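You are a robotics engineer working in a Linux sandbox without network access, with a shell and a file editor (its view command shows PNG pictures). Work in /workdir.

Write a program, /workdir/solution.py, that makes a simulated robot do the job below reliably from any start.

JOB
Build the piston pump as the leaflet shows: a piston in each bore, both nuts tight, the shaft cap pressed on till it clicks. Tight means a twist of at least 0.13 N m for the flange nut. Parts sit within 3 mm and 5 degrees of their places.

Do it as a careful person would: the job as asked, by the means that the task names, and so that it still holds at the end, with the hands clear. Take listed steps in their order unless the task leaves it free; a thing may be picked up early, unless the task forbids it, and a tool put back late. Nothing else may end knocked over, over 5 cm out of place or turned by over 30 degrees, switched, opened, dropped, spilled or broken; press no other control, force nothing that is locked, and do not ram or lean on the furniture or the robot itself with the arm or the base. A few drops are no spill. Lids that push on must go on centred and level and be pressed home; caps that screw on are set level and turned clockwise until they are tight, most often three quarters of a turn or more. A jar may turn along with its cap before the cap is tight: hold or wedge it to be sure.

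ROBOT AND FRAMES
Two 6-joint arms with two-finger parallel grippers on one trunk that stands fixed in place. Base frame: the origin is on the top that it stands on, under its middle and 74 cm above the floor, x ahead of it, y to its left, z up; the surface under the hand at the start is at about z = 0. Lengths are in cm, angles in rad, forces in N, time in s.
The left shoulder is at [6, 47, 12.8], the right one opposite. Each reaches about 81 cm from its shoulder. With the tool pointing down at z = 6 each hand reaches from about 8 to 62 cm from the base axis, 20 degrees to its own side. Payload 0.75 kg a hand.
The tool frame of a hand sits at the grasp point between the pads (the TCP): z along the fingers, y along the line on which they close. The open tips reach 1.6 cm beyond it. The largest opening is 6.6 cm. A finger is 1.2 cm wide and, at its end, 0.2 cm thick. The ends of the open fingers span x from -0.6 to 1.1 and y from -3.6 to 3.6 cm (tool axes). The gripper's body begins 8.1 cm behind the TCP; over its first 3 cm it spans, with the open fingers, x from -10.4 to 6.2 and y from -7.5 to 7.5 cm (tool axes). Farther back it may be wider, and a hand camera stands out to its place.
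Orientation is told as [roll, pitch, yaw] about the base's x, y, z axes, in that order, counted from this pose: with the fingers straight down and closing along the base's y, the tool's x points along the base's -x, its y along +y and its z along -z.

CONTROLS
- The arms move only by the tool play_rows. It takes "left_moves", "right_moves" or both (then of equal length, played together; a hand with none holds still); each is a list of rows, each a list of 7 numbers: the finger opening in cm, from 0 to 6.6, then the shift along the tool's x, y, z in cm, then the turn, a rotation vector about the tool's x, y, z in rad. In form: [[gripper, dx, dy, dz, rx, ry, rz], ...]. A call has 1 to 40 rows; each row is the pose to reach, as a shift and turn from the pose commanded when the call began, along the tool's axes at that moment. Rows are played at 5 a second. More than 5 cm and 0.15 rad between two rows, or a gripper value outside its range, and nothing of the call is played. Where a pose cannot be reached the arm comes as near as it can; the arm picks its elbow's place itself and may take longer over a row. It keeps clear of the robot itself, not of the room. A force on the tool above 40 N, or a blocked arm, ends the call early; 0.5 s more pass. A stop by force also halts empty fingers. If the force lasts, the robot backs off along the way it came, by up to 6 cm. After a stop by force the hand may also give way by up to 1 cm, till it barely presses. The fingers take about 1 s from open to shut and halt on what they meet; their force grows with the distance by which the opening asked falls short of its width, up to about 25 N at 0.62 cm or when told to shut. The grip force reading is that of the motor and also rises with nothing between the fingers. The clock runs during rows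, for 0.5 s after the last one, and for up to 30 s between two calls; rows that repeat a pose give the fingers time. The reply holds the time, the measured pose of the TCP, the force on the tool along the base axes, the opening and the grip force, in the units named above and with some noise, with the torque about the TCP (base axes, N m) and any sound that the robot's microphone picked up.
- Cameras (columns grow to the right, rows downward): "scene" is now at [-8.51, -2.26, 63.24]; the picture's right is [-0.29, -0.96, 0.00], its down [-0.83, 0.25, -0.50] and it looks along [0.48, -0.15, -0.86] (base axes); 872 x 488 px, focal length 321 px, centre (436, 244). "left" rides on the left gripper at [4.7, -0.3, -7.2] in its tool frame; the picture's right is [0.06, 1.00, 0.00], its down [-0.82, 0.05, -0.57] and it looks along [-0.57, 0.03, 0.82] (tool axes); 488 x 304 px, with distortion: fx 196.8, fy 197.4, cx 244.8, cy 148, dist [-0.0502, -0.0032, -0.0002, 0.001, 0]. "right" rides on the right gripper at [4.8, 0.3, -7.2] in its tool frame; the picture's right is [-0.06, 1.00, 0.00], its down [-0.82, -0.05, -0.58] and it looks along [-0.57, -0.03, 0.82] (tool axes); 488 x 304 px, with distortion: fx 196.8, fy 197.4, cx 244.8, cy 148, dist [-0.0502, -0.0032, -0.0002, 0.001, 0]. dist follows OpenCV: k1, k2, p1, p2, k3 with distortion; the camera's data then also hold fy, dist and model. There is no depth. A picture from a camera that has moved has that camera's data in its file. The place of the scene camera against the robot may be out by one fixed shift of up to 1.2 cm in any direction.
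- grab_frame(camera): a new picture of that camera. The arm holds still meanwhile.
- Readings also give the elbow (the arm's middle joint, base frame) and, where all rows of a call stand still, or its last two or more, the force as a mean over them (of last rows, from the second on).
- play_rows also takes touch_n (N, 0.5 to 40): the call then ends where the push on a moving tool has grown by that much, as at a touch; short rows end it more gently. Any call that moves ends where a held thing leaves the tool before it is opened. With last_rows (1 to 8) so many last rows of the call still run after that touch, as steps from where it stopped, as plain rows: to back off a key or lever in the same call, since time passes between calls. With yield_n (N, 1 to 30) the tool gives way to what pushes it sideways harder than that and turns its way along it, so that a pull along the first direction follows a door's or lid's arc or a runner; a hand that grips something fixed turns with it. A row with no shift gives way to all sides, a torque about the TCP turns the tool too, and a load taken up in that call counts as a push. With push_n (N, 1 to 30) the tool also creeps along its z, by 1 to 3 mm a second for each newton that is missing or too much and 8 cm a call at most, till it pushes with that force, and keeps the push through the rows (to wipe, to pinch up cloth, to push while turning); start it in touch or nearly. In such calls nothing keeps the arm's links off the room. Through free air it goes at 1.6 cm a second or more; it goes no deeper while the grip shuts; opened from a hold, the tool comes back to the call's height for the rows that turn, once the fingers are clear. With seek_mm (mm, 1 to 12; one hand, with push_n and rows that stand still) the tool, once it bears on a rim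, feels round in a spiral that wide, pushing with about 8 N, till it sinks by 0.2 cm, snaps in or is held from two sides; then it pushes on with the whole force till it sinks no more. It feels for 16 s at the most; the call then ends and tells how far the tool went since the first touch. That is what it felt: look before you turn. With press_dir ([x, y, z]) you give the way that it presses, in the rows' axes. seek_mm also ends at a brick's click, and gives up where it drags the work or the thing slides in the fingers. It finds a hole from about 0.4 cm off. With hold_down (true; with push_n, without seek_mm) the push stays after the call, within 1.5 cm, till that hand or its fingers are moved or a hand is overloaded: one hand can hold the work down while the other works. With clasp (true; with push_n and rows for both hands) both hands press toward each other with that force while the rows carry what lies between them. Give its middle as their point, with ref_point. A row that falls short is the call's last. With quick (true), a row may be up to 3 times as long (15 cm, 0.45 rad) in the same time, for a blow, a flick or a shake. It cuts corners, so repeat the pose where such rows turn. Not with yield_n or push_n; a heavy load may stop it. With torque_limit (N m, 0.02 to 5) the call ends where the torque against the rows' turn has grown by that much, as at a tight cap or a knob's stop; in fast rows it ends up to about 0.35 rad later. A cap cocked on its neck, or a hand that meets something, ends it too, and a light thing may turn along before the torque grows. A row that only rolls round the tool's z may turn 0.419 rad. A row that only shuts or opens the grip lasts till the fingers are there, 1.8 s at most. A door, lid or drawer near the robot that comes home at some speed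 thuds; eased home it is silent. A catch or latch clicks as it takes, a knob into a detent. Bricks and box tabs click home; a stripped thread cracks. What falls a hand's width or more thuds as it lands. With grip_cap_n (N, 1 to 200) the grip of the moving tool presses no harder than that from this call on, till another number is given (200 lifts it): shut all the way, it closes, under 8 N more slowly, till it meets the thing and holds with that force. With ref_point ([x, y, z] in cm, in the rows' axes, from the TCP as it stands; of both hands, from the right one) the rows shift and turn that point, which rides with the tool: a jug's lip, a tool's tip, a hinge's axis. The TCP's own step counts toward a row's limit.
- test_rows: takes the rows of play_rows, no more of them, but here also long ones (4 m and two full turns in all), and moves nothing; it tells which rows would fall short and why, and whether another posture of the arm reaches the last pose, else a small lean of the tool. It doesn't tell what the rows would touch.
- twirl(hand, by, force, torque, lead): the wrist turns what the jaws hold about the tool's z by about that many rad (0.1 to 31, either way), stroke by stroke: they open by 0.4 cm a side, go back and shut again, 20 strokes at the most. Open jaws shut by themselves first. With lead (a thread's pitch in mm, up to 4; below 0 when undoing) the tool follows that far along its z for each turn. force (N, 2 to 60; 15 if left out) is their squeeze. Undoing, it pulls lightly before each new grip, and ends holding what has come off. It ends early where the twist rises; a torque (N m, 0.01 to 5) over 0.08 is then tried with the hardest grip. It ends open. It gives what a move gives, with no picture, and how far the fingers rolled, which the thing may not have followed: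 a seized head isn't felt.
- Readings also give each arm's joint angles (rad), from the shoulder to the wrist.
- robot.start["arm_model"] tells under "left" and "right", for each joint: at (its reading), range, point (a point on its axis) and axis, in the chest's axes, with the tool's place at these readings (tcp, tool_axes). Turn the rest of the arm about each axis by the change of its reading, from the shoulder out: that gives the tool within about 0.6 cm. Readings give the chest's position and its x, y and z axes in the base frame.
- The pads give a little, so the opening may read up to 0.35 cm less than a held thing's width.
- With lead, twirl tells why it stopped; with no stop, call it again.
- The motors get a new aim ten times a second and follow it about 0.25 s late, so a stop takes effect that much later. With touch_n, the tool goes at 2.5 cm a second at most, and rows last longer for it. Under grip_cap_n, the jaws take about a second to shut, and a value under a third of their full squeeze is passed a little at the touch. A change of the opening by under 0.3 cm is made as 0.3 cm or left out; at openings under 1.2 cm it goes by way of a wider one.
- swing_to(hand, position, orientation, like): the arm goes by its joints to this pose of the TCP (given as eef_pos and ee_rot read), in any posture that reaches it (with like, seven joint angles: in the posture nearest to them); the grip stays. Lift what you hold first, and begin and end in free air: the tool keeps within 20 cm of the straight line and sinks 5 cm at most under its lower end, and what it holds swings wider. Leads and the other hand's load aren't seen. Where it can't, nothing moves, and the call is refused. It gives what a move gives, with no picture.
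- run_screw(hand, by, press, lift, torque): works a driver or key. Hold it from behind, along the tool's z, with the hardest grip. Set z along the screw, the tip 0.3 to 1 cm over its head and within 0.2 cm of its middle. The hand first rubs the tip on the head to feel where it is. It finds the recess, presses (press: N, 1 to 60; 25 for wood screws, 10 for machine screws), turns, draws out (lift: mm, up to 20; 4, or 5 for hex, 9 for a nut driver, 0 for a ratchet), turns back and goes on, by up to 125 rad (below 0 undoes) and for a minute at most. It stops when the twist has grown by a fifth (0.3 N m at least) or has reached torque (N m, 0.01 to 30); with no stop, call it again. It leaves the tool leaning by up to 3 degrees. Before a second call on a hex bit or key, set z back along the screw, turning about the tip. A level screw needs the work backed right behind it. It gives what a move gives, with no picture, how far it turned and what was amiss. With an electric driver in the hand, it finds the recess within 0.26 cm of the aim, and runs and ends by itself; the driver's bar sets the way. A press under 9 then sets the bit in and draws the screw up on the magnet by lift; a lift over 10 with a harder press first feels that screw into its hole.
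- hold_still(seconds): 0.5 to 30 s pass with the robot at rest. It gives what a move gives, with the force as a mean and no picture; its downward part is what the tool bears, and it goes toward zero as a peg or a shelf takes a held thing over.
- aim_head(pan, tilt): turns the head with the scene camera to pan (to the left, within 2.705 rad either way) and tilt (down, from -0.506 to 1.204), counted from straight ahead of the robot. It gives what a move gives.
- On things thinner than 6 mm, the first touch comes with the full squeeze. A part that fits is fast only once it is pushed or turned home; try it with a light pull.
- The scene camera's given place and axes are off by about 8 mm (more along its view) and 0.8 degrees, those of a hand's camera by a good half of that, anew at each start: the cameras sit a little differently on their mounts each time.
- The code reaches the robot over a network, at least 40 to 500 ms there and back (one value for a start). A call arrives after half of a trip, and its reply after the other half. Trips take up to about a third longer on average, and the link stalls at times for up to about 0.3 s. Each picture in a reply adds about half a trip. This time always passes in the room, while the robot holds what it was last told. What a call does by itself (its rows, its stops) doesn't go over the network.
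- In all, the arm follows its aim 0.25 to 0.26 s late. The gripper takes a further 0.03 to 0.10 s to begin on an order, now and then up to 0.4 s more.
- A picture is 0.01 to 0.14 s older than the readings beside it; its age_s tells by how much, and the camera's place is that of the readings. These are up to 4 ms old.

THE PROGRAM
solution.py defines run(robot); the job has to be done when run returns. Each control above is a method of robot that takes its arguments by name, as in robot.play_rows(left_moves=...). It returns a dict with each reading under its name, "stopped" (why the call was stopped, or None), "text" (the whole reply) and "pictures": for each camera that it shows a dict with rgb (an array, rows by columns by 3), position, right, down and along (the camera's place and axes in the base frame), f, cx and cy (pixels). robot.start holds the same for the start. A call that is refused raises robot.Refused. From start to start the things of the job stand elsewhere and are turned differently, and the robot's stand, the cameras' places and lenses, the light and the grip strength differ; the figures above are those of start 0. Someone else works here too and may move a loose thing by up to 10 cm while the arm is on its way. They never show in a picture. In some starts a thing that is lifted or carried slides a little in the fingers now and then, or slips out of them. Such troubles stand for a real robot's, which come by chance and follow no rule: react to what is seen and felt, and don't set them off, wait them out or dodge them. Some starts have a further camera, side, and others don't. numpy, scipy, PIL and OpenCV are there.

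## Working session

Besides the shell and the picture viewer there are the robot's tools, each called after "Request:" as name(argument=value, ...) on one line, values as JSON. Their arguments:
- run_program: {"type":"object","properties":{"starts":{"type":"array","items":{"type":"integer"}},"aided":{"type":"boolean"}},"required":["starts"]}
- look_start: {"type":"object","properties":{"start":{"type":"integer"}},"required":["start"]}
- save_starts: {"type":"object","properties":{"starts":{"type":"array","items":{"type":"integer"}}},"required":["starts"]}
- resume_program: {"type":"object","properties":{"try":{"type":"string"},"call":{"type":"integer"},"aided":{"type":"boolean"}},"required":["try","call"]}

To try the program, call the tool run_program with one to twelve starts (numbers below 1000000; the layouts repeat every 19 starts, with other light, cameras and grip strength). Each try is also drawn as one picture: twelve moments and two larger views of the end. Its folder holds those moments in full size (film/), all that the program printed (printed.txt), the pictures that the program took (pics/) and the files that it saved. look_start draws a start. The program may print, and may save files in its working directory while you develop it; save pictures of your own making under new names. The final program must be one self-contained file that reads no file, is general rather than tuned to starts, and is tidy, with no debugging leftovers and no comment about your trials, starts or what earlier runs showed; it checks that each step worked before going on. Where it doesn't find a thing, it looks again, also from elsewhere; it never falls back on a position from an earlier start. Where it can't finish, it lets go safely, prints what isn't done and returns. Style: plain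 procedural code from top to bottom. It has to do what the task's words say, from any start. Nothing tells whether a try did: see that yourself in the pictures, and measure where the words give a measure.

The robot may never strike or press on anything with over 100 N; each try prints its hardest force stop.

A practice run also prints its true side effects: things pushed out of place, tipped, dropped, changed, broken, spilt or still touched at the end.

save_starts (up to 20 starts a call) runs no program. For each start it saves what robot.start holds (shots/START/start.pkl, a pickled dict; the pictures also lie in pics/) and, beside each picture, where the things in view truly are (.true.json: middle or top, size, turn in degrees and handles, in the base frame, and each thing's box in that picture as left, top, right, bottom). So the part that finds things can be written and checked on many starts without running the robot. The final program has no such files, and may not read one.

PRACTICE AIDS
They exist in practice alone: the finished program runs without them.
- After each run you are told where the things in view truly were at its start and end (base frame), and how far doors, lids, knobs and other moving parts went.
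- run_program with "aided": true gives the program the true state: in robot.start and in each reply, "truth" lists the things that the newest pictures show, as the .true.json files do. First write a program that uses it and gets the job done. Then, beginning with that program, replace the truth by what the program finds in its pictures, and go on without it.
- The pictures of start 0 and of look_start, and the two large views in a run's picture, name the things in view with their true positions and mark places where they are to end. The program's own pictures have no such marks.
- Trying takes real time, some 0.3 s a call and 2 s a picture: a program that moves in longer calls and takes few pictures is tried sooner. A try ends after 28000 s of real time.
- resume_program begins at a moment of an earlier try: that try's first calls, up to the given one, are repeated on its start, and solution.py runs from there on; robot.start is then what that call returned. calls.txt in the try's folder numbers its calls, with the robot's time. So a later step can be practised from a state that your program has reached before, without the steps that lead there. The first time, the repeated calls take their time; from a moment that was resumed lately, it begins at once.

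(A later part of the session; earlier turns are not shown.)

```bash
cd /workdir/dev; cat src/b_arm.py src/c_vision.py
```

```text
# ---------------------------------------------------------------- arm geometry

LOWEST = np.array([-2.95, -1.70, 0.10, -2.95, 0.15, -2.92])
HIGHEST = np.array([2.95, 1.17, 3.00, 2.95, 2.15, 2.92])
POINTING_DOWN = np.diag([-1.0, 1.0, -1.0, 1.0])


def about_y(angle):
    cos, sin = np.cos(angle), np.sin(angle)
    return np.array([[cos, 0, sin], [0, 1, 0], [-sin, 0, cos]])


def about_z(angle):
    cos, sin = np.cos(angle), np.sin(angle)
    return np.array([[cos, -sin, 0], [sin, cos, 0], [0, 0, 1]])


def links(hand, q):
    """The tool's pose at these joint angles, with a point on each joint's axis and the axes."""
    upper = about_z(q[0]) @ about_y(q[1])
    fore = upper @ about_y(q[2]) @ about_z(q[3])
    tool = np.eye(4)
    tool[:3, :3] = fore @ about_y(q[4]) @ about_z(q[5])
    shoulder = ARMS[hand]['shoulder']
    elbow = shoulder + upper @ (6, 0, 30)
    wrist = elbow + 30 * fore[:, 2]
    tool[:3, 3] = wrist + 20 * tool[:3, 2]
    return (tool, np.array([shoulder, shoulder, elbow, wrist, wrist, wrist]),
            np.array([(0, 0, 1), upper[:, 1], upper[:, 1], fore[:, 2], fore[:, 1], tool[:3, 2]]))


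def joints_for(hand, tool):
    wrist = tool[:3, 3] - 20 * tool[:3, 2] - ARMS[hand]['shoulder']
    upper, crank = np.hypot(6, 30), np.arctan2(6, 30)
    bend = np.arccos(np.clip((wrist @ wrist - upper ** 2 - 900) / (60 * upper), -1, 1))
    waist = np.arctan2(wrist[1], wrist[0])
    rise = np.arctan2(np.hypot(*wrist[:2]), wrist[2]) - np.arctan2(30 * np.sin(bend), upper + 30 * np.cos(bend))
    rest = (about_z(waist) @ about_y(rise + bend)).T @ tool[:3, :3]
    return np.array([waist, rise - crank, bend + crank, np.arctan2(rest[1, 2], rest[0, 2]),
                     np.arccos(np.clip(rest[2, 2], -1, 1)), np.arctan2(rest[2, 1], -rest[2, 0])])


def in_range(q, margin=0.0):
    return bool(np.all(q > LOWEST + margin) and np.all(q < HIGHEST - margin) and q[2] > 0.45 + margin)


def error_terms(q):
    """How the eight error parameters (six offsets, and the sag of shoulder and elbow) show in the joints."""
    terms = np.eye(6, 8)
    terms[2, 7] = np.sin(q[1] + q[2]) - 0.8
    terms[1, 6] = np.sin(q[1] + 0.2) + 0.6 * terms[2, 7] - 0.4
    return terms


def true_tool(hand, q):
    """Where the tool truly is when the motors read q."""
    arm = ARMS[hand]
    tool = links(hand, q + error_terms(q) @ arm['errors'][:8])[0]
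    return frame(arm['errors'][8:11]) @ tool @ frame(arm['errors'][11:14], arm['errors'][14:])


def motor_angles(hand, tool):
    """What the motors must read for the tool to be truly at this pose."""
    errors = ARMS[hand]['errors']
    q = joints_for(hand, frame(-errors[8:11]) @ tool @ inv(frame(errors[11:14], errors[14:])))
    return q - error_terms(q) @ errors[:8]


def tool_pose(position, heading, tilt=0.0):
    """The tool at a position, its camera looking along the heading, its fingers tilted that way from straight down."""
    return upright(*position, heading) @ frame(rotation=(0, -tilt, 0)) @ POINTING_DOWN


def bearing_from(hand, point):
    shoulder = ARMS[hand]['shoulder']
    return np.arctan2(point[1] - shoulder[1], point[0] - shoulder[0])


def range_from(hand, point):
    return norm(point[:2] - ARMS[hand]['shoulder'][:2])


# ---------------------------------------------------------------- the filter

SLOT = 6
DRIFT = np.array([0.06, 0.06, 0.06, 0.003, 0.003, 0.003])
ARM_DOUBT = np.r_[0.015, 0.015, 0.015, 0.03, 0.03, 0.03, 0.008, 0.008, 0.6, 0.6, 0.6, DRIFT]
MOUNT_DOUBT = (0.3, 0.3, 0.55, 0.006, 0.006, 0.006)
MOUNTS = {'left': frame((4.76, -0.28, -7.15), (-0.4898, -0.4619, 1.4594)),
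          'right': frame((4.76, 0.29, -7.15), (-0.4686, -0.4981, 1.5740))}


def new_slot(size):
    used = len(STATE['cov'])
    STATE['cov'] = np.pad(STATE['cov'], (0, size))
    return slice(used, used + size)


def forget(slot, doubt):
    STATE['cov'][slot, :] = 0
    STATE['cov'][:, slot] = 0
    STATE['cov'][slot, slot] = np.diag(np.square(doubt))


def loosen(name, doubt, about=np.eye(4)):
    """Adds doubt to a body's pose, given in a frame that is placed relative to the body."""
    slot, spread = BODIES[name]['slot'], adjoint(about) * doubt
    STATE['cov'][slot, slot] += spread @ spread.T


def place_body(name, parent, pose, doubt):
    """Enters a body, or enters it anew, at a pose relative to its parent: another body, a hand or the room (None)."""
    slot = BODIES[name]['slot'] if name in BODIES else STATE['spare'].pop() if STATE['spare'] else new_slot(SLOT)
    BODIES[name] = {'parent': parent, 'pose': pose, 'slot': slot}
    forget(slot, doubt)


def pose_of(name):
    if name is None:
        return np.eye(4)
    if name in ARMS:
        return true_tool(name, ARMS[name]['q'])
    return pose_of(BODIES[name]['parent']) @ BODIES[name]['pose']


def sensitivity(name):
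    """How a body's pose in the room changes with the filter's state."""
    if name is None:
        return np.zeros((6, len(STATE['cov'])))
    if name in BODIES:
        result = sensitivity(BODIES[name]['parent'])
        result[:, BODIES[name]['slot']] += adjoint(pose_of(name))
        return result
    arm = ARMS[name]
    terms = error_terms(arm['q'])
    _, points, axes = links(name, arm['q'] + terms @ arm['errors'][:8])
    result = sensitivity(None)
    result[:, arm['slot']] = np.c_[np.c_[np.cross(points, axes), axes].T @ terms, np.eye(6, 3), adjoint(pose_of(name))]
    return result


def relative(name, other):
    """A body's pose as seen from another, how that changes with the state, and its covariance."""
    pose = pose_of(name)
    change = adjoint(inv(pose)) @ (sensitivity(name) - sensitivity(other))
    return inv(pose_of(other)) @ pose, change, change @ STATE['cov'] @ change.T + 1e-9 * np.eye(6)


def take_in(name, other, pose, cov):
    """Updates the filter with a better pose and covariance of one body relative to another."""
    _, change, prior = relative(name, other)
    gain = STATE['cov'] @ change.T @ inv(prior)
    for _ in range(3):
        step = gain @ twist(inv(pose_of(name)) @ pose_of(other) @ pose)
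        for arm in ARMS.values():
            arm['errors'] = arm['errors'] + step[arm['slot']]
        for body in BODIES.values():
            body['pose'] = body['pose'] @ frame(step[body['slot']][:3], step[body['slot']][3:])
    result = STATE['cov'] - gain @ (prior - cov) @ gain.T
    STATE['cov'] = (result + result.T) / 2


def let_drift(hand, keep):
    """The part of an arm's error that its model does not explain fades and is renewed as the arm moves."""
    arm = ARMS[hand]
    slot = slice(arm['slot'].stop - SLOT, arm['slot'].stop)
    arm['errors'][-SLOT:] *= keep
    STATE['cov'][slot, :] *= keep
    STATE['cov'][:, slot] *= keep
    STATE['cov'][slot, slot] += np.diag((1 - keep ** 2) * DRIFT ** 2)


def read_tool(reply, hand):
    turn = Rotation.from_euler('xyz', reply[hand + '_ee_rot']).as_rotvec()
    return frame(reply[hand + '_eef_pos'], turn) @ POINTING_DOWN


def note(reply):
    for hand, arm in ARMS.items():
        q = joints_for(hand, read_tool(reply, hand))
        let_drift(hand, np.exp(-0.002 - norm(q - arm['q']) / 0.5))
        arm['q'], arm['width'] = q, reply[hand + '_width']
    sounds = reply['text'].partition('heard:')[2]
    STATE['clicks'] += 'click' in sounds or 'snap' in sounds
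    return reply


def begin(robot):
    start = robot.start
    BODIES.clear()
    STATE.update(robot=robot, cov=np.zeros((0, 0)), spare=[], clicks=0, busy=None, last_seen={},
                 stock={part for parts in RACKS.values() for part in parts})
    for hand in HANDS:
        arm = ARMS[hand] = {'shoulder': np.round(np.add(start['chest position'], start['arm_model'][hand]['point'][1]), 1),
                            'errors': np.zeros(len(ARM_DOUBT)), 'slot': new_slot(len(ARM_DOUBT)), 'trims': {},
                            'width': start[hand + '_width'], 'opening': OPEN, 'held': None, 'in step': False}
        tool = read_tool(start, hand)
        arm['q'] = arm['command'] = joints_for(hand, tool)
        arm['camera shift'] = start['pictures'][hand]['position'] - (tool @ MOUNTS[hand])[:3, 3]
        forget(arm['slot'], ARM_DOUBT)
        place_body(hand + ' camera', hand, MOUNTS[hand], MOUNT_DOUBT)
        place_body(hand + ' fingers', hand, np.eye(4), np.full(6, 1e-4))


# ---------------------------------------------------------------- moving

OPEN = 6.6
# How far a command has to lead its joint to lower or to raise the angle, and how that grows with the arm's reach.
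LEAD = np.array([[-4, -32, -14, -4, -5, -4], [4, -2, 1, 4, 6, 4]]) / 1000
LEAD_PER_CM = np.array([[0, -0.85, 0, 0, 0, 0], [0, -0.4, 0, 0, 0, 0]]) / 1000
ROWS_PER_CALL = 28


def rows_through(hand, commands, openings):
    """Pairs of opening and joint command, with steps that are too long for a row split up."""
    steps, last = [], ARMS[hand]['command']
    for opening, q in zip(openings, commands):
        change = twist(inv(links(hand, last)[0]) @ links(hand, q)[0])
        longest_turn = 0.4 if np.array_equal(q[:5], last[:5]) else 0.135
        count = 1 + int(max(norm(change[:3]) / 4.5, norm(change[3:]) / longest_turn))
        steps += [(opening, between) for between in np.linspace(last, q, count + 1)[1:]]
        last = q
    return steps


def send(hand, commands, openings=(), **options):
    """Plays joint commands as rows. The first rows may have openings of their own; the others have the arm's."""
    arm = ARMS[hand]
    steps = rows_through(hand, commands, [*openings] + [arm['opening']] * len(commands))
    while True:
        batch, steps = steps[:ROWS_PER_CALL], steps[ROWS_PER_CALL:]
        back = inv(links(hand, arm['command'])[0])
        rows = [[float(opening), *twist(back @ links(hand, q)[0]).tolist()] for opening, q in batch]
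        reply = note(STATE['robot'].play_rows(**{hand + '_moves': rows}, **options))
        arm['command'] = arm['q'] if reply['stopped'] else batch[-1][1]
        arm['in step'] &= not reply['stopped']
        if arm['held'] and arm['width'] < part_of(arm['held']).width - 0.7:
            raise Mishap(arm['held'])
        if reply['stopped'] or not steps:
            return reply


def leads(hand, q):
    """The leads that lower, hold and raise each joint's angle in this posture."""
    lower, higher = LEAD + LEAD_PER_CM * (range_from(hand, links(hand, q)[1][3]) - 35)
    return np.array([lower, (lower + higher) / 2, higher])


def follow(hand, path, trim=0.0, **options):
    """Runs through joint angles, with each command leading its joint by what friction takes in that direction."""
    rest, way, commands = ARMS[hand]['q'], np.ones(6, int), []
    for q in path:
        going = np.abs(q - rest) > 0.0008
        way, rest = np.where(going, 2 * (q > rest), way), np.where(going, q, rest)
        commands.append(q + leads(hand, q)[way, np.arange(6)] + trim)
    return send(hand, commands, **options)


def timed(hand, path, speed):
    """Resamples a dense joint path into rows of at most that many cm, easing in and out."""
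    tools = [links(hand, q)[0] for q in path]
    steps = np.array([twist(inv(a) @ b) for a, b in zip(tools, tools[1:])])
    lengths = np.maximum(norm(steps[:, :3], axis=1) / speed, norm(steps[:, 3:], axis=1) / 0.095)
    along = np.r_[0, np.cumsum(lengths + 1e-9)]
    count = int(np.ceil(along[-1] + min(1.4, along[-1] * 0.7)))
    pace = np.minimum(1, 0.45 * np.minimum(np.arange(count) + 1, np.arange(count, 0, -1)))
    marks = np.cumsum(pace) / pace.sum() * along[-1]
    return np.array([np.interp(marks, along, column) for column in np.transpose(path)]).T


def straight(hand, first, last):
    """Joint angles along a straight line between two true poses of the tool."""
    change = twist(inv(first) @ last)
    count = 2 + int(max(norm(change[:3]), norm(change[3:]) * 15))
    return [motor_angles(hand, first @ frame(change[:3] * k, change[3:] * k)) for k in np.linspace(0, 1, count)]


def slide(hand, tool, speed=2.0):
    return follow(hand, timed(hand, straight(hand, pose_of(hand), tool), speed))


def set_grip(hand, opening):
    ARMS[hand]['opening'] = opening
    return send(hand, [ARMS[hand]['command']] * 2)


def get_in_step(hand):
    """Rows count from the commanded pose, which is known only roughly after a stop. A swing sets it exactly."""
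    arm = ARMS[hand]
    q = np.clip(arm['q'], LOWEST, HIGHEST) - (0, 0.02, 0, 0, 0, 0)
    goal = links(hand, q)[0] @ POINTING_DOWN
    try:
        reply = note(STATE['robot'].swing_to(
            hand=hand, position=goal[:3, 3].tolist(), like=np.insert(q, 2, 0).tolist(),
            orientation=Rotation.from_matrix(goal[:3, :3]).as_euler('xyz').tolist()))
    except STATE['robot'].Refused:
        return
    arm['command'], arm['in step'] = arm['q'] if reply['stopped'] else q, not reply['stopped']


# ---------------------------------------------------------------- fitting edge models to pictures

BORDER = np.array([26, 16])
RANDOM = np.random.default_rng(0)


def shape_of(name):
    if kind_of(name) in SHAPES:
        return SHAPES[kind_of(name)]
    return fingers(ARMS[BODIES[name]['parent']]['width']) if name.endswith('fingers') else []


def solids_of(names, origin):
    """The faces of these bodies' solids, in the frame whose pose is given."""
    found = [np.zeros((0, FACES, 4))]
    for name in names:
        faces = np.array(pieces_of(shape_of(name), 'solid')).reshape(-1, FACES, 4)
        pose = inv(origin) @ pose_of(name)
        normals = faces[..., :3] @ pose[:3, :3].T
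        found.append(np.dstack([normals, faces[..., 3] + normals @ pose[:3, 3]]))
    return np.concatenate(found)


def hidden(points, eye, solids, skip, grow):
    """Which points the solids hide from the eye. Each line of sight starts a little way off its point."""
    sight = eye - points
    start = points + skip * sight / norm(sight, axis=1, keepdims=True)
    normals = solids[..., :3].reshape(-1, 3).T.astype(np.float32)
    outside = start.astype(np.float32) @ normals - (solids[..., 3].ravel() + grow).astype(np.float32)
    rate = sight.astype(np.float32) @ normals
    crossing = (-outside / np.where(np.abs(rate) < 1e-6, 1e-6, rate)).reshape(len(points), -1, FACES)
    entering = (rate <= -1e-6).reshape(crossing.shape)
    return (np.where(entering, crossing, 0).max(2, initial=0) < np.where(entering, 1, crossing).min(2, initial=1)).any(1)


def edges_of(name, eye):
    """A body's edges as points with tangents, its outlines as seen from the eye included (all in its own frame)."""
    shape = shape_of(name)
    edges = pieces_of(shape, 'edge')
    for x, y, radius, bottom, top in pieces_of(shape, 'wall'):
        facing = np.arctan2(eye[1] - y, eye[0] - x)
        spread = np.arccos(min(1, radius / np.hypot(eye[0] - x, eye[1] - y)))
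        for angle in (facing + spread, facing - spread) if spread > 0.3 and top - bottom > 0.8 else ():
            foot = np.add((x, y), polar(radius, angle))
            edges += pieces_of(line((*foot, bottom), (*foot, top), 0.4), 'edge')
    return np.vstack(edges)


def children(name):
    return [other for other, body in BODIES.items() if body['parent'] == name]


def project(view, points):
    return points[..., :2] / np.maximum(points[..., 2:], 1.0) * view['focal'] + view['centre']


def sample(image, pixels, how=cv2.INTER_LINEAR):
    return cv2.remap(image, pixels.astype(np.float32), None, how, borderMode=cv2.BORDER_CONSTANT)


def visible_edges(view, name):
    """The edges of a body, and for a rack those of its parts, that the picture should show; and their share of all."""
    origin = pose_of(name)
    camera = inv(origin) @ pose_of(view['camera'])
    group = [name] + (children(name) if name in RACKS else [])
    edges = []
    for member in group:
        pose = inv(origin) @ pose_of(member)
        own = edges_of(member, (inv(pose) @ camera)[:3, 3])
        edges.append(np.c_[moved(pose, own[:, :3]), own[:, 3:] @ pose[:3, :3].T])
    edges = np.vstack(edges)
    if not name.endswith('fingers'):
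        edges = edges[~hidden(edges[:, :3], camera[:3, 3], solids_of(group, origin), 0.08, -0.01)]
    total = len(edges)
    points = moved(inv(camera), edges[:, :3])
    edges = edges[(points[:, 2] > 2) & (sample(view['valid'], project(view, points)[None])[0] > 0.99)]
    others = solids_of([other for other in BODIES if other not in group], origin)
    if len(edges):
        edges = edges[~hidden(edges[:, :3], camera[:3, 3], others, 0.35, 0.1)]
    return edges, len(edges) / max(total, 1)


def linearised(view, edges, pose):
    """The edges' pixels and unit normals, and how the pixels move with the body's pose."""
    points = moved(pose, edges[:, :3])
    scale = view['focal'][:, None] / points[:, 2, None, None]
    by_point = scale * np.concatenate([np.tile(np.eye(2), (len(points), 1, 1)), -points[:, :2, None] / points[:, 2:, None]], 2)
    by_shift = by_point @ pose[:3, :3]
    along = (by_shift @ edges[:, 3:, None])[..., 0]
    normals = np.c_[-along[:, 1], along[:, 0]] / (norm(along, axis=1, keepdims=True) + 1e-9)
    return project(view, points), normals, np.concatenate([by_shift, np.cross(edges[:, None, :3], by_shift)], 2)


def doubled(normals):
    return np.stack([normals[..., 0] ** 2 - normals[..., 1] ** 2, 2 * normals[..., 0] * normals[..., 1]], -1)


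def edge_field(view, blur):
    if blur not in view['fields']:
        view['fields'][blur] = cv2.GaussianBlur(view['fields'][0], (0, 0), blur)
    return view['fields'][blur]


def likely_poses(view, edges, pose, cov):
    """Samples poses from the prior and narrows them down to those whose edges fall on edges of the picture."""
    edges = edges[::1 + len(edges) // 220]
    _, normals, motion = linearised(view, edges, pose)
    stiffness = np.einsum('nki,nkj->ij', motion, motion) / len(edges)
    reach = np.sqrt(np.trace(stiffness @ cov))
    if reach < 0.8:
        return [pose]
    prior, weights = inv(cov), doubled(normals)
    trials = RANDOM.standard_normal((int(np.clip(reach * 150, 300, 2000)), 6)) @ np.linalg.cholesky(cov).T * 1.3
    blurs = [blur for blur in (4, 2.5, 1.5, 0.8) if blur < max(0.9, reach / 2.5)] + [0.8]
    for blur in blurs:
        points = edges[:, :3] + trials[:, None, :3] + np.cross(trials[:, None, 3:], edges[:, :3])
        scores = (sample(edge_field(view, blur), project(view, moved(pose, points))) * weights).mean((1, 2))
        scores -= 0.0008 * np.einsum('ki,ij,kj->k', trials, prior, trials)
        best = []
        for trial in trials[np.argsort(-scores)[:200]]:
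            gaps = np.array(best).reshape(-1, 6) - trial
            if len(best) < 16 and np.all(np.einsum('ki,ij,kj->k', gaps, stiffness, gaps) > (0.6 + blur / 2) ** 2):
                best.append(trial)
        step = np.linalg.cholesky(inv(3 * prior + 4 * stiffness / blur ** 2))
        trials = np.vstack([best, np.repeat(best, 30, 0) + RANDOM.standard_normal((len(best) * 30, 6)) @ step.T])
    return [pose] + [pose @ frame(trial[:3], trial[3:]) for trial in best[:4]]


def nearest_edges(view, pixels, normals, window):
    """How far along its normal each point finds an edge of the picture, and how clear that edge is."""
    steps = np.arange(-window - 1, window + 1.01, 0.5)
    strip = sample(view['image'], pixels[:, None] + normals[:, None] * steps[:, None], cv2.INTER_CUBIC)
    slope, steps = norm(strip[:, 2:] - strip[:, :-2], axis=2), steps[2:-2]
    before, middle, after = slope[:, :-2], slope[:, 1:-1], slope[:, 2:]
    merit = (middle >= before) * (middle > after) * np.sqrt(middle) * np.exp(-0.75 * (steps / window) ** 2)
    pick = np.arange(len(pixels)), merit.argmax(1)
    bend = np.minimum(before[pick] - 2 * middle[pick] + after[pick], -1e-6)
    offsets = steps[pick[1]] + np.clip(0.25 * (before[pick] - after[pick]) / bend, -0.25, 0.25)
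    agreement = (sample(view['fields'][0], (pixels + normals * offsets[:, None])[None])[0] * doubled(normals)).sum(1)
    return offsets, (merit[pick] > 0) * np.clip(1.6 * agreement - 0.1, 0, 1)


def refined(view, edges, pose, prior_pose, cov):
    """Pulls a pose onto the picture's edges. Gives its merit, the share of edges found, the pose and its covariance."""
    prior = inv(cov)
    worth = min(1, 50 / len(edges)) / 0.3 ** 2
    for window in (3, 2.5, 2, 2, 1.5):
        pixels, normals, motion = linearised(view, edges, pose)
        offsets, clarity = nearest_edges(view, pixels, normals, window)
        slopes = np.einsum('nk,nki->ni', normals, motion)
        away, step = twist(inv(prior_pose) @ pose), np.zeros(6)
        for _ in range(3):
            weights = worth * clarity / (1 + ((offsets - slopes @ step) / (0.35 * window)) ** 2)
            known = prior + slopes.T @ (slopes * weights[:, None])
            step = np.linalg.solve(known, slopes.T @ (weights * offsets) - prior @ away)
        pose = pose @ frame(step[:3], step[3:])
    support = np.mean(clarity * np.exp(-((offsets - slopes @ step) / 0.9) ** 2))
    return support - 0.002 * (away + step) @ prior @ (away + step), support, pose, inv(known)


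def best_fit(view, name, search=None):
    """Fits one body. The search for it spans the filter's doubt, or at most the given one."""
    edges, share = visible_edges(view, name)
    if len(edges) < 12:
        return {'merit': 0.0, 'support': 0.0, 'share': 0.0}
    pose, _, cov = relative(name, view['camera'])
    span = cov if search is None else inv(inv(cov) + np.diag(np.array(search) ** -2.0))
    fits = [refined(view, edges, guess, pose, cov) for guess in likely_poses(view, edges, pose, span)]
    return dict(zip(('merit', 'support', 'pose', 'cov'), max(fits, key=lambda found: found[0])), share=share)


def fit(view, name, least=0.45, search=None):
    """Fits one body and, if enough of its edges are there, takes the result into the filter."""
    found = best_fit(view, name, search)
    if found['merit'] >= least:
        take_in(name, view['camera'], found['pose'], found['cov'])
    return found['merit'] >= least


def track(view, name, doubt, about=np.eye(4)):
    """Fits a body that may have shifted by about this doubt: it has if it fits clearly better elsewhere."""
    found, cov = best_fit(view, name), STATE['cov'].copy()
    loosen(name, doubt, about)
    shifted = best_fit(view, name)
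    if shifted['merit'] > max(found['merit'] + 0.07, 0.45):
        found = shifted
    else:
        STATE['cov'] = cov
    if found['merit'] >= 0.4:
        take_in(name, view['camera'], found['pose'], found['cov'])
    return found['merit'] >= 0.4


def view_of(hand, picture):
    """Undistorts a hand camera's picture and works out its edge directions."""
    axes = Rotation.from_matrix(np.transpose([picture['right'], picture['down'], picture['along']])).as_rotvec()
    ARMS[hand]['q'] = joints_for(hand, frame(picture['position'] - ARMS[hand]['camera shift'], axes) @ inv(MOUNTS[hand]))
    lens = np.array([[picture['f'], 0, picture['cx']], [0, picture.get('fy', picture['f']), picture['cy']], [0, 0, 1]])
    pinhole = lens.copy()
    pinhole[:2, 2] += BORDER
    rgb = np.asarray(picture['rgb'], np.float32)
    size = tuple((rgb.shape[1::-1] + 2 * BORDER).tolist())
    source = cv2.initUndistortRectifyMap(lens, np.array(picture.get('dist', np.zeros(5))), None, pinhole, size, cv2.CV_32FC2)[0]
    valid = cv2.erode(sample(np.ones(rgb.shape[:2], np.float32), source), np.ones((7, 7)))
    image = cv2.GaussianBlur(cv2.remap(rgb, source, None, cv2.INTER_CUBIC, borderMode=cv2.BORDER_REPLICATE), (0, 0), 0.55)
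    evened = 255 * (np.maximum(cv2.GaussianBlur(image, (0, 0), 0.5) + 12, 0) / 255) ** 0.7
    across, down = cv2.Sobel(evened, -1, 1, 0) / 8, cv2.Sobel(evened, -1, 0, 1) / 8
    field = np.dstack([(across ** 2 - down ** 2).sum(2), (2 * across * down).sum(2)])
    field *= (valid / ((across ** 2 + down ** 2).sum(2) + 6.0 ** 2))[..., None]
    return {'hand': hand, 'camera': hand + ' camera', 'q': ARMS[hand]['q'], 'image': image, 'valid': valid,
            'fields': {0: field}, 'focal': np.diag(pinhole)[:2], 'centre': pinhole[:2, 2]}


def look(hand):
    return view_of(hand, STATE['robot'].grab_frame(camera=hand)['pictures'][hand])
```

```bash
cd /workdir/dev; cat src/d_find.py src/e_plan.py
```

```text
# ---------------------------------------------------------------- finding things

ON_TABLE = (5, 5, 0.02, 0.001, 0.001, 0.3)
IN_RACK = (0.05, 0.05, 0.02, 0.005, 0.005, 0.05)
NUDGED = np.array([0.5, 0.5, 0.02, 0.003, 0.003, 0.08])
PAINTED = {'base': ('blue', 22, 12), 'plate rack': ('green', 25, 8), 'piston rack': ('green', 17, 8.4), 'shaft rack': ('green', 16, 9)}
HUES = {'green': (80, 185), 'blue': (195, 240)}
LANDMARKS = (*PAINTED, 'barrel', 'housing')


def camera_of(view):
    return true_tool(view['hand'], view['q']) @ BODIES[view['camera']]['pose']


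def on_plane(view, pixels, height):
    camera = pose_of(view['camera'])
    rays = np.c_[(pixels - view['centre']) / view['focal'], np.ones(len(pixels))] @ camera[:3, :3].T
    return camera[:3, 3] + rays * (height - camera[2, 3]) / np.minimum(rays[:, 2:], -0.01)


def in_work_area(points):
    return np.min([norm(points[..., :2] - arm['shoulder'][:2], axis=-1) for arm in ARMS.values()], 0) < 76


def patches(view, colour):
    """Patches of a paint as rectangles on the table: middle, direction, length and width."""
    hue, saturation, value = cv2.split(cv2.cvtColor(np.maximum(view['image'], 0), cv2.COLOR_RGB2HSV))
    mask = (hue > HUES[colour][0]) & (hue < HUES[colour][1]) & (saturation > 0.2) & (value > 35) & (view['valid'] > 0)
    mask = cv2.morphologyEx(mask.astype(np.uint8), cv2.MORPH_CLOSE, np.ones((3, 3)))
    found = []
    for contour in cv2.findContours(mask, cv2.RETR_EXTERNAL, cv2.CHAIN_APPROX_NONE)[0]:
        points = on_plane(view, contour[:, 0], 1.2)
        if cv2.contourArea(contour) > 150 and in_work_area(points).all():
            middle, sides, angle = cv2.minAreaRect(points[:, :2].astype(np.float32))
            if 4 < min(sides) < 18 and 8 < max(sides) < 31:
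                found.append((np.array(middle), np.radians(angle + 90 * (sides[1] > sides[0])), max(sides), min(sides)))
    return found


def drop_body(name):
    for child in children(name):
        drop_body(child)
    STATE['spare'].append(BODIES.pop(name)['slot'])


def lose(name):
    """Forgets a thing that is not where it was, but not where to begin looking for it."""
    if name in BODIES:
        STATE['last_seen'].update(dict.fromkeys([name, *children(name)], pose_of(name)[:3, 3]))
        drop_body(name)


def enter(name, pose):
    """Enters a thing that stands on the table, a rack together with its parts."""
    place_body(name, None, pose, ON_TABLE)
    for part, position in RACKS.get(name, {}).items():
        if part in STATE['stock']:
            place_body(part, name, frame(position), IN_RACK)


def choose(view, guesses, least):
    """Tries (name, pose) guesses on a picture and keeps the one that fits best, if it is good enough."""
    results = []
    for name, pose in guesses:
        enter(name, pose)
        results.append((best_fit(view, name, (0.6, 0.6, 0.6, 0.03, 0.03, 0.05)), name, pose))
        drop_body(name)
    results = [result for result in results if result[0]['merit'] >= least and result[0]['share'] > 0.6]
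    if not results:
        return False
    found, name, pose = max(results, key=lambda result: result[0]['merit'])
    enter(name, pose)
    take_in(name, view['camera'], found['pose'], found['cov'])
    return True


def seen_at(view, points, spots):
    """A body's points in the camera's frame, for each (x, y, z, yaw) spot in the room at which it may stand."""
    flat = np.exp(1j * spots[:, 3:]) * (points[:, 0] + 1j * points[:, 1])
    return moved(inv(camera_of(view)), np.dstack([flat.real, flat.imag, points[:, 2] + 0 * flat.real]) + spots[:, None, :3])


def agreement(view, edges, spots, blur):
    """How well the picture bears out these edges at each spot."""
    points = seen_at(view, edges[:, :3], spots)
    pixels = project(view, points)
    along = project(view, seen_at(view, edges[:, :3] + 0.1 * edges[:, 3:], spots)) - pixels
    weights = -doubled(along / (norm(along, axis=2, keepdims=True) + 1e-9))
    return ((sample(edge_field(view, blur), pixels) * weights).sum(2) * (points[..., 2] > 2)).mean(1)


def round_guesses(view, name, height=0.0):
    """Where on the table a round part may stand, judged by the circles on top of it."""
    rows, columns = np.mgrid[8:view['image'].shape[0] - 8:1.5, 8:view['image'].shape[1] - 8:1.5]
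    edges = np.vstack(pieces_of(shape_of_kind(name), 'edge'))
    top = edges[:, 2].max()
    circles = edges[(edges[:, 2] > 0.75 * top) & (np.abs((edges[:, :2] * edges[:, 3:5]).sum(1)) < 1e-6)]
    points = on_plane(view, np.c_[columns.ravel(), rows.ravel()], height + top)
    points = points[in_work_area(points) & (norm(points - pose_of(view['camera'])[:3, 3], axis=1) < 70)]
    spots = np.c_[points[:, :2], np.full(len(points), height), np.zeros(len(points))]
    circles = circles[::1 + len(circles) // 60]
    scores = np.concatenate([[]] + [agreement(view, circles, spots[k:k + 8000], 0.8) for k in range(0, len(spots), 8000)])
    guesses = []
    while len(guesses) < 4 and scores.max(initial=0) > 0.2:
        spot = spots[scores.argmax()]
        scores[norm(spots - spot, axis=1) < 1.5] = 0
        turned = spot + np.outer(np.arange(0, TURN / part_of(name).symmetry, 0.06), (0, 0, 0, 1))
        guesses.append((name, upright(*turned[agreement(view, edges[edges[:, 2] > 0], turned, 0.8).argmax()])))
    return guesses


def shape_of_kind(name):
    return SHAPES[kind_of(name)]


def near_known(point, names, distance):
    return any(norm(pose_of(name)[:2, 3] - point[:2]) < distance for name in names if name in BODIES)


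def survey(view):
    """Fits the things that are known and looks for the others. Gives the places that deserve a closer look."""
    loose = [name for name in LANDMARKS if name in BODIES and BODIES[name]['parent'] is None]
    shares = {name: visible_edges(view, name)[1] for name in loose}
    for name in sorted(loose, key=lambda known: (known not in PAINTED, -shares[known])):
        if shares[name] > 0.4 and not fit(view, name, 0.42) and shares[name] > 0.75 and name != 'base':
            if not track(view, name, NUDGED):
                lose(name)
    leads = []
    for colour in HUES:
        for middle, direction, length, width in patches(view, colour):
            names = [name for name, paint in PAINTED.items() if paint[0] == colour]
            if not near_known(middle, names, 8):
                guesses = [(name, upright(*middle, 0, direction + flip)) for name in names for flip in (0, np.pi)
                           if name not in BODIES and -1.5 < length - PAINTED[name][1] < 3 and -1.2 < width - PAINTED[name][2] < 4]
                if not choose(view, guesses, 0.5) and not set(names) <= set(BODIES):
                    leads.append(np.array([*middle, 0]))
    for name in ('barrel', 'housing'):
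        if name not in BODIES:
            choose(view, round_guesses(view, name), 0.5)
    return leads


def print_map(view):
    """Positive where the picture shows printed paper, negative on bare floor and on colours."""
    _, saturation, value = cv2.split(cv2.cvtColor(np.maximum(view['image'], 0), cv2.COLOR_RGB2HSV))
    busy = cv2.blur((norm(view['fields'][0], axis=2) > 0.55).astype(np.float32), (13, 13))
    grey = np.clip((0.32 - cv2.GaussianBlur(saturation, (0, 0), 1.5)) / 0.06, 0, 1)
    rating = grey * np.clip(busy * 5 - 0.2, -0.2, 1) - (1 - grey)
    return cv2.GaussianBlur((rating * (value > 50) * view['valid']).astype(np.float32), (0, 0), 3)


def find_leaflet(views):
    """Finds the leaflet's stand, so that the arms can keep clear of it. It stands behind the pump's base."""
    base = pose_of('base')
    spots = np.mgrid[-45:46:2.5, 10:61:2.5, 0:1, -0.8:0.81:0.1].reshape(4, -1).T
    spots = np.c_[moved(base, spots[:, :3]), spots[:, 3] + yaw_of(base)]
    face = np.array([(x, 15.3 * up, 26.4 * up) for x in np.linspace(-19, 19, 6) for up in (0.08, 0.36, 0.64, 0.92)])
    edges = np.vstack(pieces_of(SHAPES['leaflet'], 'edge'))
    maps = [print_map(view) for view in views]
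    for blur, keep, scatter in ((0, 100, 2.0), (4, 60, 1.2), (2.5, 20, 0.6), (1.5, 10, 0.3), (0.8, 1, 0)):
        scores = 0
        for view, printed in zip(views, maps):
            points = seen_at(view, face, spots)
            scores += (sample(printed, project(view, points)) * (points[..., 2] > 2)).mean(1)
            scores += 1.5 * agreement(view, edges, spots, blur) if blur else 0
        spots = np.repeat(spots[np.argsort(-scores)[:keep]], 2000 // keep, 0)
        spots += RANDOM.standard_normal(spots.shape) * (1, 1, 0, 0.04) * scatter
    if scores.max() > 0.4:
        place_body('leaflet', 'base', inv(base) @ upright(*spots[0]), np.full(6, 1e-4))
    return scores.max() > 0.4


def face_base(views):
    """The base's outline is the same either way round. Its yellow ports tell its front."""
    ports = np.array([(x, y, 2.4) for x in (-2.1, 2.1) for y in (-4.9, -4.5, -4.1)])
    front = 0
    for view in views:
        for side in (1, -1):
            points = moved(inv(camera_of(view)) @ pose_of('base'), ports * (1, side, 1))
            red, green, blue = sample(view['image'], project(view, points)[None])[0].T
            front += side * np.sum(np.maximum(2 * green - red - blue - 25, 0) * (red > green) * (points[:, 2] > 2))
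    if front < 0:
        slot, signs = BODIES['base']['slot'], np.array([-1, -1, 1, -1, -1, 1])
        BODIES['base']['pose'] = BODIES['base']['pose'] @ upright(yaw=np.pi)
        STATE['cov'][slot, :] *= signs[:, None]
        STATE['cov'][:, slot] *= signs


# ---------------------------------------------------------------- planning grips and ways

TIP = np.array([0.37, 0, 1.63])
TILTS = (0, 0.15, 0.3, 0.45, 0.6)
RIGHTING_TILTS = (-0.7, 0.85, -0.85, 1.0)
SAFE_HEIGHT = 12.5


def grid(xs, ys, zs):
    return np.stack(np.meshgrid(xs, ys, zs), -1).reshape(-1, 3)


def hull_points(opening):
    """Points all over the gripper, in the tool's frame."""
    points = [grid(np.linspace(-3, 3, 5), np.linspace(-7.5, 7.5, 13), (-8.1, -11)),
              grid((-10.8, -8, -5.5), (-2.5, 0, 2.5), (-10.2, -12.5, -15)), grid((6.6, 4), (-1.5, 1.5), (-7.2, -10)),
              grid((-3, 3), (-3, 3), (-14, -17, -20, -23))]
    for back in (0, 0.5, 1, 1.7, 2.5, 3.3, 4.2, 5.2, 6.2, 7.4, 8.6):
        across = np.linspace(max(-0.122 - 0.366 * back, -2.5), 0.875 + 0.197 * back, 3 + int(back / 2))
        for side in (1, -1):
            points.append(grid(across, side * (opening / 2 + np.array([0.1 * back, 0.21 + 0.44 * back])), (TIP[2] - back,)))
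    return np.vstack(points)


def obstacles(without=()):
    """The solids of all things that stand in the room, with the table and the robot's own column and feet."""
    names = [name for name in BODIES if name not in without and BODIES[name]['parent'] not in HANDS]
    fixed = solid([(0, 0, 1, 0)]) + rod(5.5, 0, 3) + rod(3.5, 0, 70, -1)
    for arm in ARMS.values():
        fixed += rod(10.5, 0, 5, *arm['shoulder'][:2])
    return np.concatenate([pieces_of(fixed, 'solid'), solids_of(names, np.eye(4))])


def clearance(points, solids):
    middle = points.mean(0)
    near = (solids[..., :3] @ middle - solids[..., 3]).max(1) < norm(points - middle, axis=1).max() + 4
    solids = solids[near].astype(np.float32)
    gaps = points.astype(np.float32) @ solids[..., :3].reshape(-1, 3).T - solids[..., 3].ravel()
    return gaps.reshape(len(points), -1, FACES).max(2).min(initial=4)


def arm_clearance(hand, q):
    """How far the forearm stays from the leaflet, the only thing that is tall enough to be in its way."""
    if 'leaflet' not in BODIES:
        return 4
    points = links(hand, q)[1]
    return clearance(np.linspace(points[2], points[3], 8), solids_of(['leaflet'], np.eye(4)) + (0, 0, 0, 3))


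def is_lying(pose):
    return lean_of(pose) > 1


def grip_on(name, source, spin, tilt):
    """The tool's pose in the frame of the part that it grips. The fingertips stay off the table."""
    pinch, depth = part_of(name).pinch, part_of(name).depth
    if is_lying(source):
        pinch, depth = LYING[kind_of(name)][1], 0.4
    elif name not in STATE['stock']:
        depth = min(depth, pinch - 0.08)
    if kind_of(name) == 'nut':
        spin += TURN / 12
    return tool_pose((0, 0, pinch), spin, tilt) @ frame((0, 0, depth) - TIP)


def awkwardness(hand, tool, rise, points, solids):
    """The cost of working at a pose and straight above it: infinite if it is out of reach or something is in the way."""
    postures = [motor_angles(hand, raised(tool, height)) for height in (0, rise)]
    if not all(in_range(q, 0.06) for q in postures) or abs(tool[2, 1]) > 0.1:
        return np.inf
    gap = min(clearance(moved(raised(tool, height), points), solids) for height in (0, rise / 2, rise))
    cramped = clearance(moved(tool, points[points[:, 2] < -2]), solids)
    if gap < -0.05 or min(arm_clearance(hand, q) for q in postures) < 0.5:
        return np.inf
    return (4 * max(0, 0.5 - gap) + 2 * max(0, 1.5 - cramped) + 3 * max(0, 1.0 - postures[1][2])
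            + 0.15 * postures[0][5] ** 2 + 0.3 * abs(postures[0][3]))


def plan_move(name, source, goal, rise):
    """The best hand and grip to take a part from one pose to another. Gives the cost, hand, grip and the turned goal."""
    part = part_of(name)
    solids, points = obstacles([name]), hull_points(part.opening)
    spins = np.arange(ROUND) * TURN / ROUND
    turns = np.subtract.outer(np.arange(ROUND), np.arange(ROUND)) % (ROUND // part.symmetry)
    # A nut is held by its flats, and the housing so that its ears do not hide the base from the camera.
    liking = {'nut': np.where(np.arange(ROUND) % 7, np.inf, 0), 'housing': 0.8 * np.abs(np.cos(spins))}.get(kind_of(name), 0 * spins)
    best = np.inf, None, None, None
    for tilt in RIGHTING_TILTS if is_lying(source) else TILTS:
        for hand in HANDS if best[0] > 2 * abs(tilt) else ():
            grips = [grip_on(name, source, spin, tilt) for spin in spins]
            taking = [cost if cost == np.inf else cost + awkwardness(hand, source @ grip, 4.0, points, solids)
                      for cost, grip in zip(liking, grips)]
            if min(taking) < best[0]:
                putting = [awkwardness(hand, goal @ grip, rise, points, solids) for grip in grips]
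                costs = np.where((turns == 0) | (kind_of(name) == 'nut'), np.add.outer(taking, putting), np.inf) + 2 * abs(tilt)
                take, put = np.unravel_index(costs.argmin(), costs.shape)
                if costs[take, put] < best[0]:
                    best = costs[take, put], hand, grips[take], goal @ upright(yaw=spins[put] - spins[take])
    return best


def within_reach(hand, tool):
    """Joint angles for a pose; where it is too far or too high, with the fingers tilted away from the shoulder."""
    across = np.array([*polar(1, bearing_from(hand, tool[:3, 3]) - TURN / 4), 0])
    for tilt in np.arange(0, 1.2, 0.05):
        q = motor_angles(hand, frame(tool[:3, 3], across * tilt) @ frame(-tool[:3, 3]) @ tool)
        if in_range(q, 0.08):
            break
    return np.clip(q, LOWEST + 0.08, HIGHEST - 0.08)


def through(postures):
    legs = [np.linspace(a, b, 2 + int(np.abs(b - a).max() / 0.04))[1:] for a, b in zip(postures, postures[1:])]
    return np.vstack([postures[0], *legs])


def way_to(hand, tool):
    """The lowest way to a pose that is clear of everything. A long way also passes over all that may have been moved."""
    arm = ARMS[hand]
    points, solids = hull_points(max(arm['opening'], arm['width'])), obstacles()
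    if arm['held']:
        points = np.vstack([points, moved(BODIES[arm['held']]['pose'], edges_of(arm['held'], np.array([99, 0, 0]))[::3, :3])])
    ends = pose_of(hand), tool
    lowest = 0 if norm((ends[0] - tool)[:2, 3]) < 5 else SAFE_HEIGHT + moved(tool, np.zeros(3))[2] - moved(tool, points)[:, 2].min()
    ways = []
    for height in [lowest] + [height for height in (12, 16, 20, 25, 31, 38, 45) if height > lowest]:
        for pull in (0, 0.35):
            vias = []
            for end in ends:
                inward = (arm['shoulder'] - end[:3, 3]) * (1, 1, 0) * pull * (range_from(hand, end[:3, 3]) > 34)
                high = raised(end, max(0, height - end[2, 3]))
                vias.append([within_reach(hand, high), within_reach(hand, frame(inward) @ high)])
            path = through([arm['q'], *vias[0], *vias[1][::-1], within_reach(hand, tool)])
            tools = [true_tool(hand, q) for q in path]
            away = [min(norm(pose[:3, 3] - end[:3, 3]) for end in ends) for pose in tools]
            spare = min(min(clearance(moved(pose, points), solids), arm_clearance(hand, q)) - min(2.0, 0.3 * distance)
                        for pose, q, distance in zip(tools, path, away))
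            if spare > 0:
                return path
            ways.append((spare, path))
    return max(ways, key=lambda way: way[0])[1]


def travel(hand, tool):
    """Goes from one pose in free air to another, after the other arm has made room."""
    arm, other = ARMS[hand], HANDS[hand == 'left']
    if STATE['busy'] == other:
        park(other)
    STATE['busy'] = hand
    for _ in range(3):
        if not arm['in step']:
            get_in_step(hand)
        path = way_to(hand, tool)
        follow(hand, timed(hand, path, 3.0))
        if norm((true_tool(hand, path[-1]) - pose_of(hand))[:3, 3]) < 1.8:
            return
        arm['in step'] = False
        slide(hand, raised(pose_of(hand), 2))


def park(hand):
    travel(hand, tool_pose(ARMS[hand]['shoulder'] * (1, 1, 0) + (26, 0, 36), 0))
    STATE['busy'] = None


# ---------------------------------------------------------------- fine moves
# Small moves stick and jerk. A dive from above, with shoulder, elbow and wrist all sliding, misses its aim by much the
# same amount each time, so the miss is learned and trimmed away. After a dive the arm creeps on downward, smoothly.

def miss(hand, goal, point):
    """How far a point that rides with the tool is from where the goal would have it."""
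    return moved(goal, point) - moved(pose_of(hand), point)


def lift_angles(hand, q, point):
    """The change of the joints that lifts a point of the tool straight up by 1 cm."""
    tool, points, axes = links(hand, q)
    motion = np.cross(axes, moved(tool, point) - points)
    change = np.array([0, -0.6, -1, 0, 0, 0])
    change[[0, 4]] = np.linalg.solve(motion[[0, 4], :2].T, -(change @ motion)[:2])
    return change / (change @ motion)[2]


def use_trim(hand, *place):
    """Goes on with the trim that was learned at this place."""
    arm = ARMS[hand]
    arm['trim'] = arm['trims'].setdefault(place, {'angles': np.zeros(6), 'dives': 0})
    arm['trim']['dives'] = min(arm['trim']['dives'], 2)


def dive(hand, goal, point, height=2.2, learn=True):
    """Comes down onto a pose from this height above it."""
    arm, end = ARMS[hand], motor_angles(hand, goal)
    trim, lift = arm['trim'], lift_angles(hand, end, point)
    way = np.where(np.abs(lift) > 0.001, np.sign(lift), 0).astype(int)
    up, down = leads(hand, end)[[1 + way, 1 - way], np.arange(6)] + trim['angles']
    top = end + height * lift
    rising = timed(hand, straight(hand, pose_of(hand), true_tool(hand, top)), 1.3)
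    falling = np.linspace(top, end, 2 + int(max(1, height / 0.8)))
    reply = send(hand, [*(rising + up), top + up, *(falling + down)])
    if learn and not reply['stopped']:
        trim['dives'] += 1
        trim['angles'] = np.clip(trim['angles'] + (end - arm['q']) / min(trim['dives'], 3), -0.03, 0.03)


def line_up(hand, goal, point, tolerance, height=2.2):
    """Dives onto a pose again and again until a point of the tool is where it should be."""
    for attempt in range(7):
        dive(hand, goal, point, height)
        if norm(miss(hand, goal, point) * (1, 1, 0.5)) < tolerance * (1 + attempt / 5):
            return True
    return False


def lower(hand, goal, speed=0.6):
    """Goes on straight down to a pose."""
    return follow(hand, timed(hand, straight(hand, pose_of(hand), goal), speed), ARMS[hand]['trim']['angles'])


def push_down(hand, goal, point, overshoot):
    """Goes down to a pose in steps and makes up for the arm's lag. The soft arm pushes with some 9 N for each cm that
    it is asked to go beyond what stops it, so the overshoot limits the force. Gives the height that is left."""
    aside, lag, height, clicks = np.zeros(3), 0, -miss(hand, goal, point)[2], STATE['clicks']
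    for _ in range(30):
        wanted = max(0, height - 0.8)
        depth = min(overshoot, height - wanted + lag)
        reply = lower(hand, frame(aside) @ raised(goal, height - depth), 0.4)
        off = miss(hand, goal, point)
        gained, height = height + off[2], -off[2]
        if height < 0.03 or depth == overshoot and gained < 0.05 or reply['stopped'] or STATE['clicks'] > clicks:
            break
        aside = np.clip(aside + 0.6 * off * (gained > 0.1), -0.3, 0.3) * (1, 1, 0)
        lag = np.clip(lag + 0.6 * (height - wanted) + 0.2 * (wanted == 0), 0, overshoot)
    return height


def wait(seconds):
    return note(STATE['robot'].hold_still(seconds=seconds))
```

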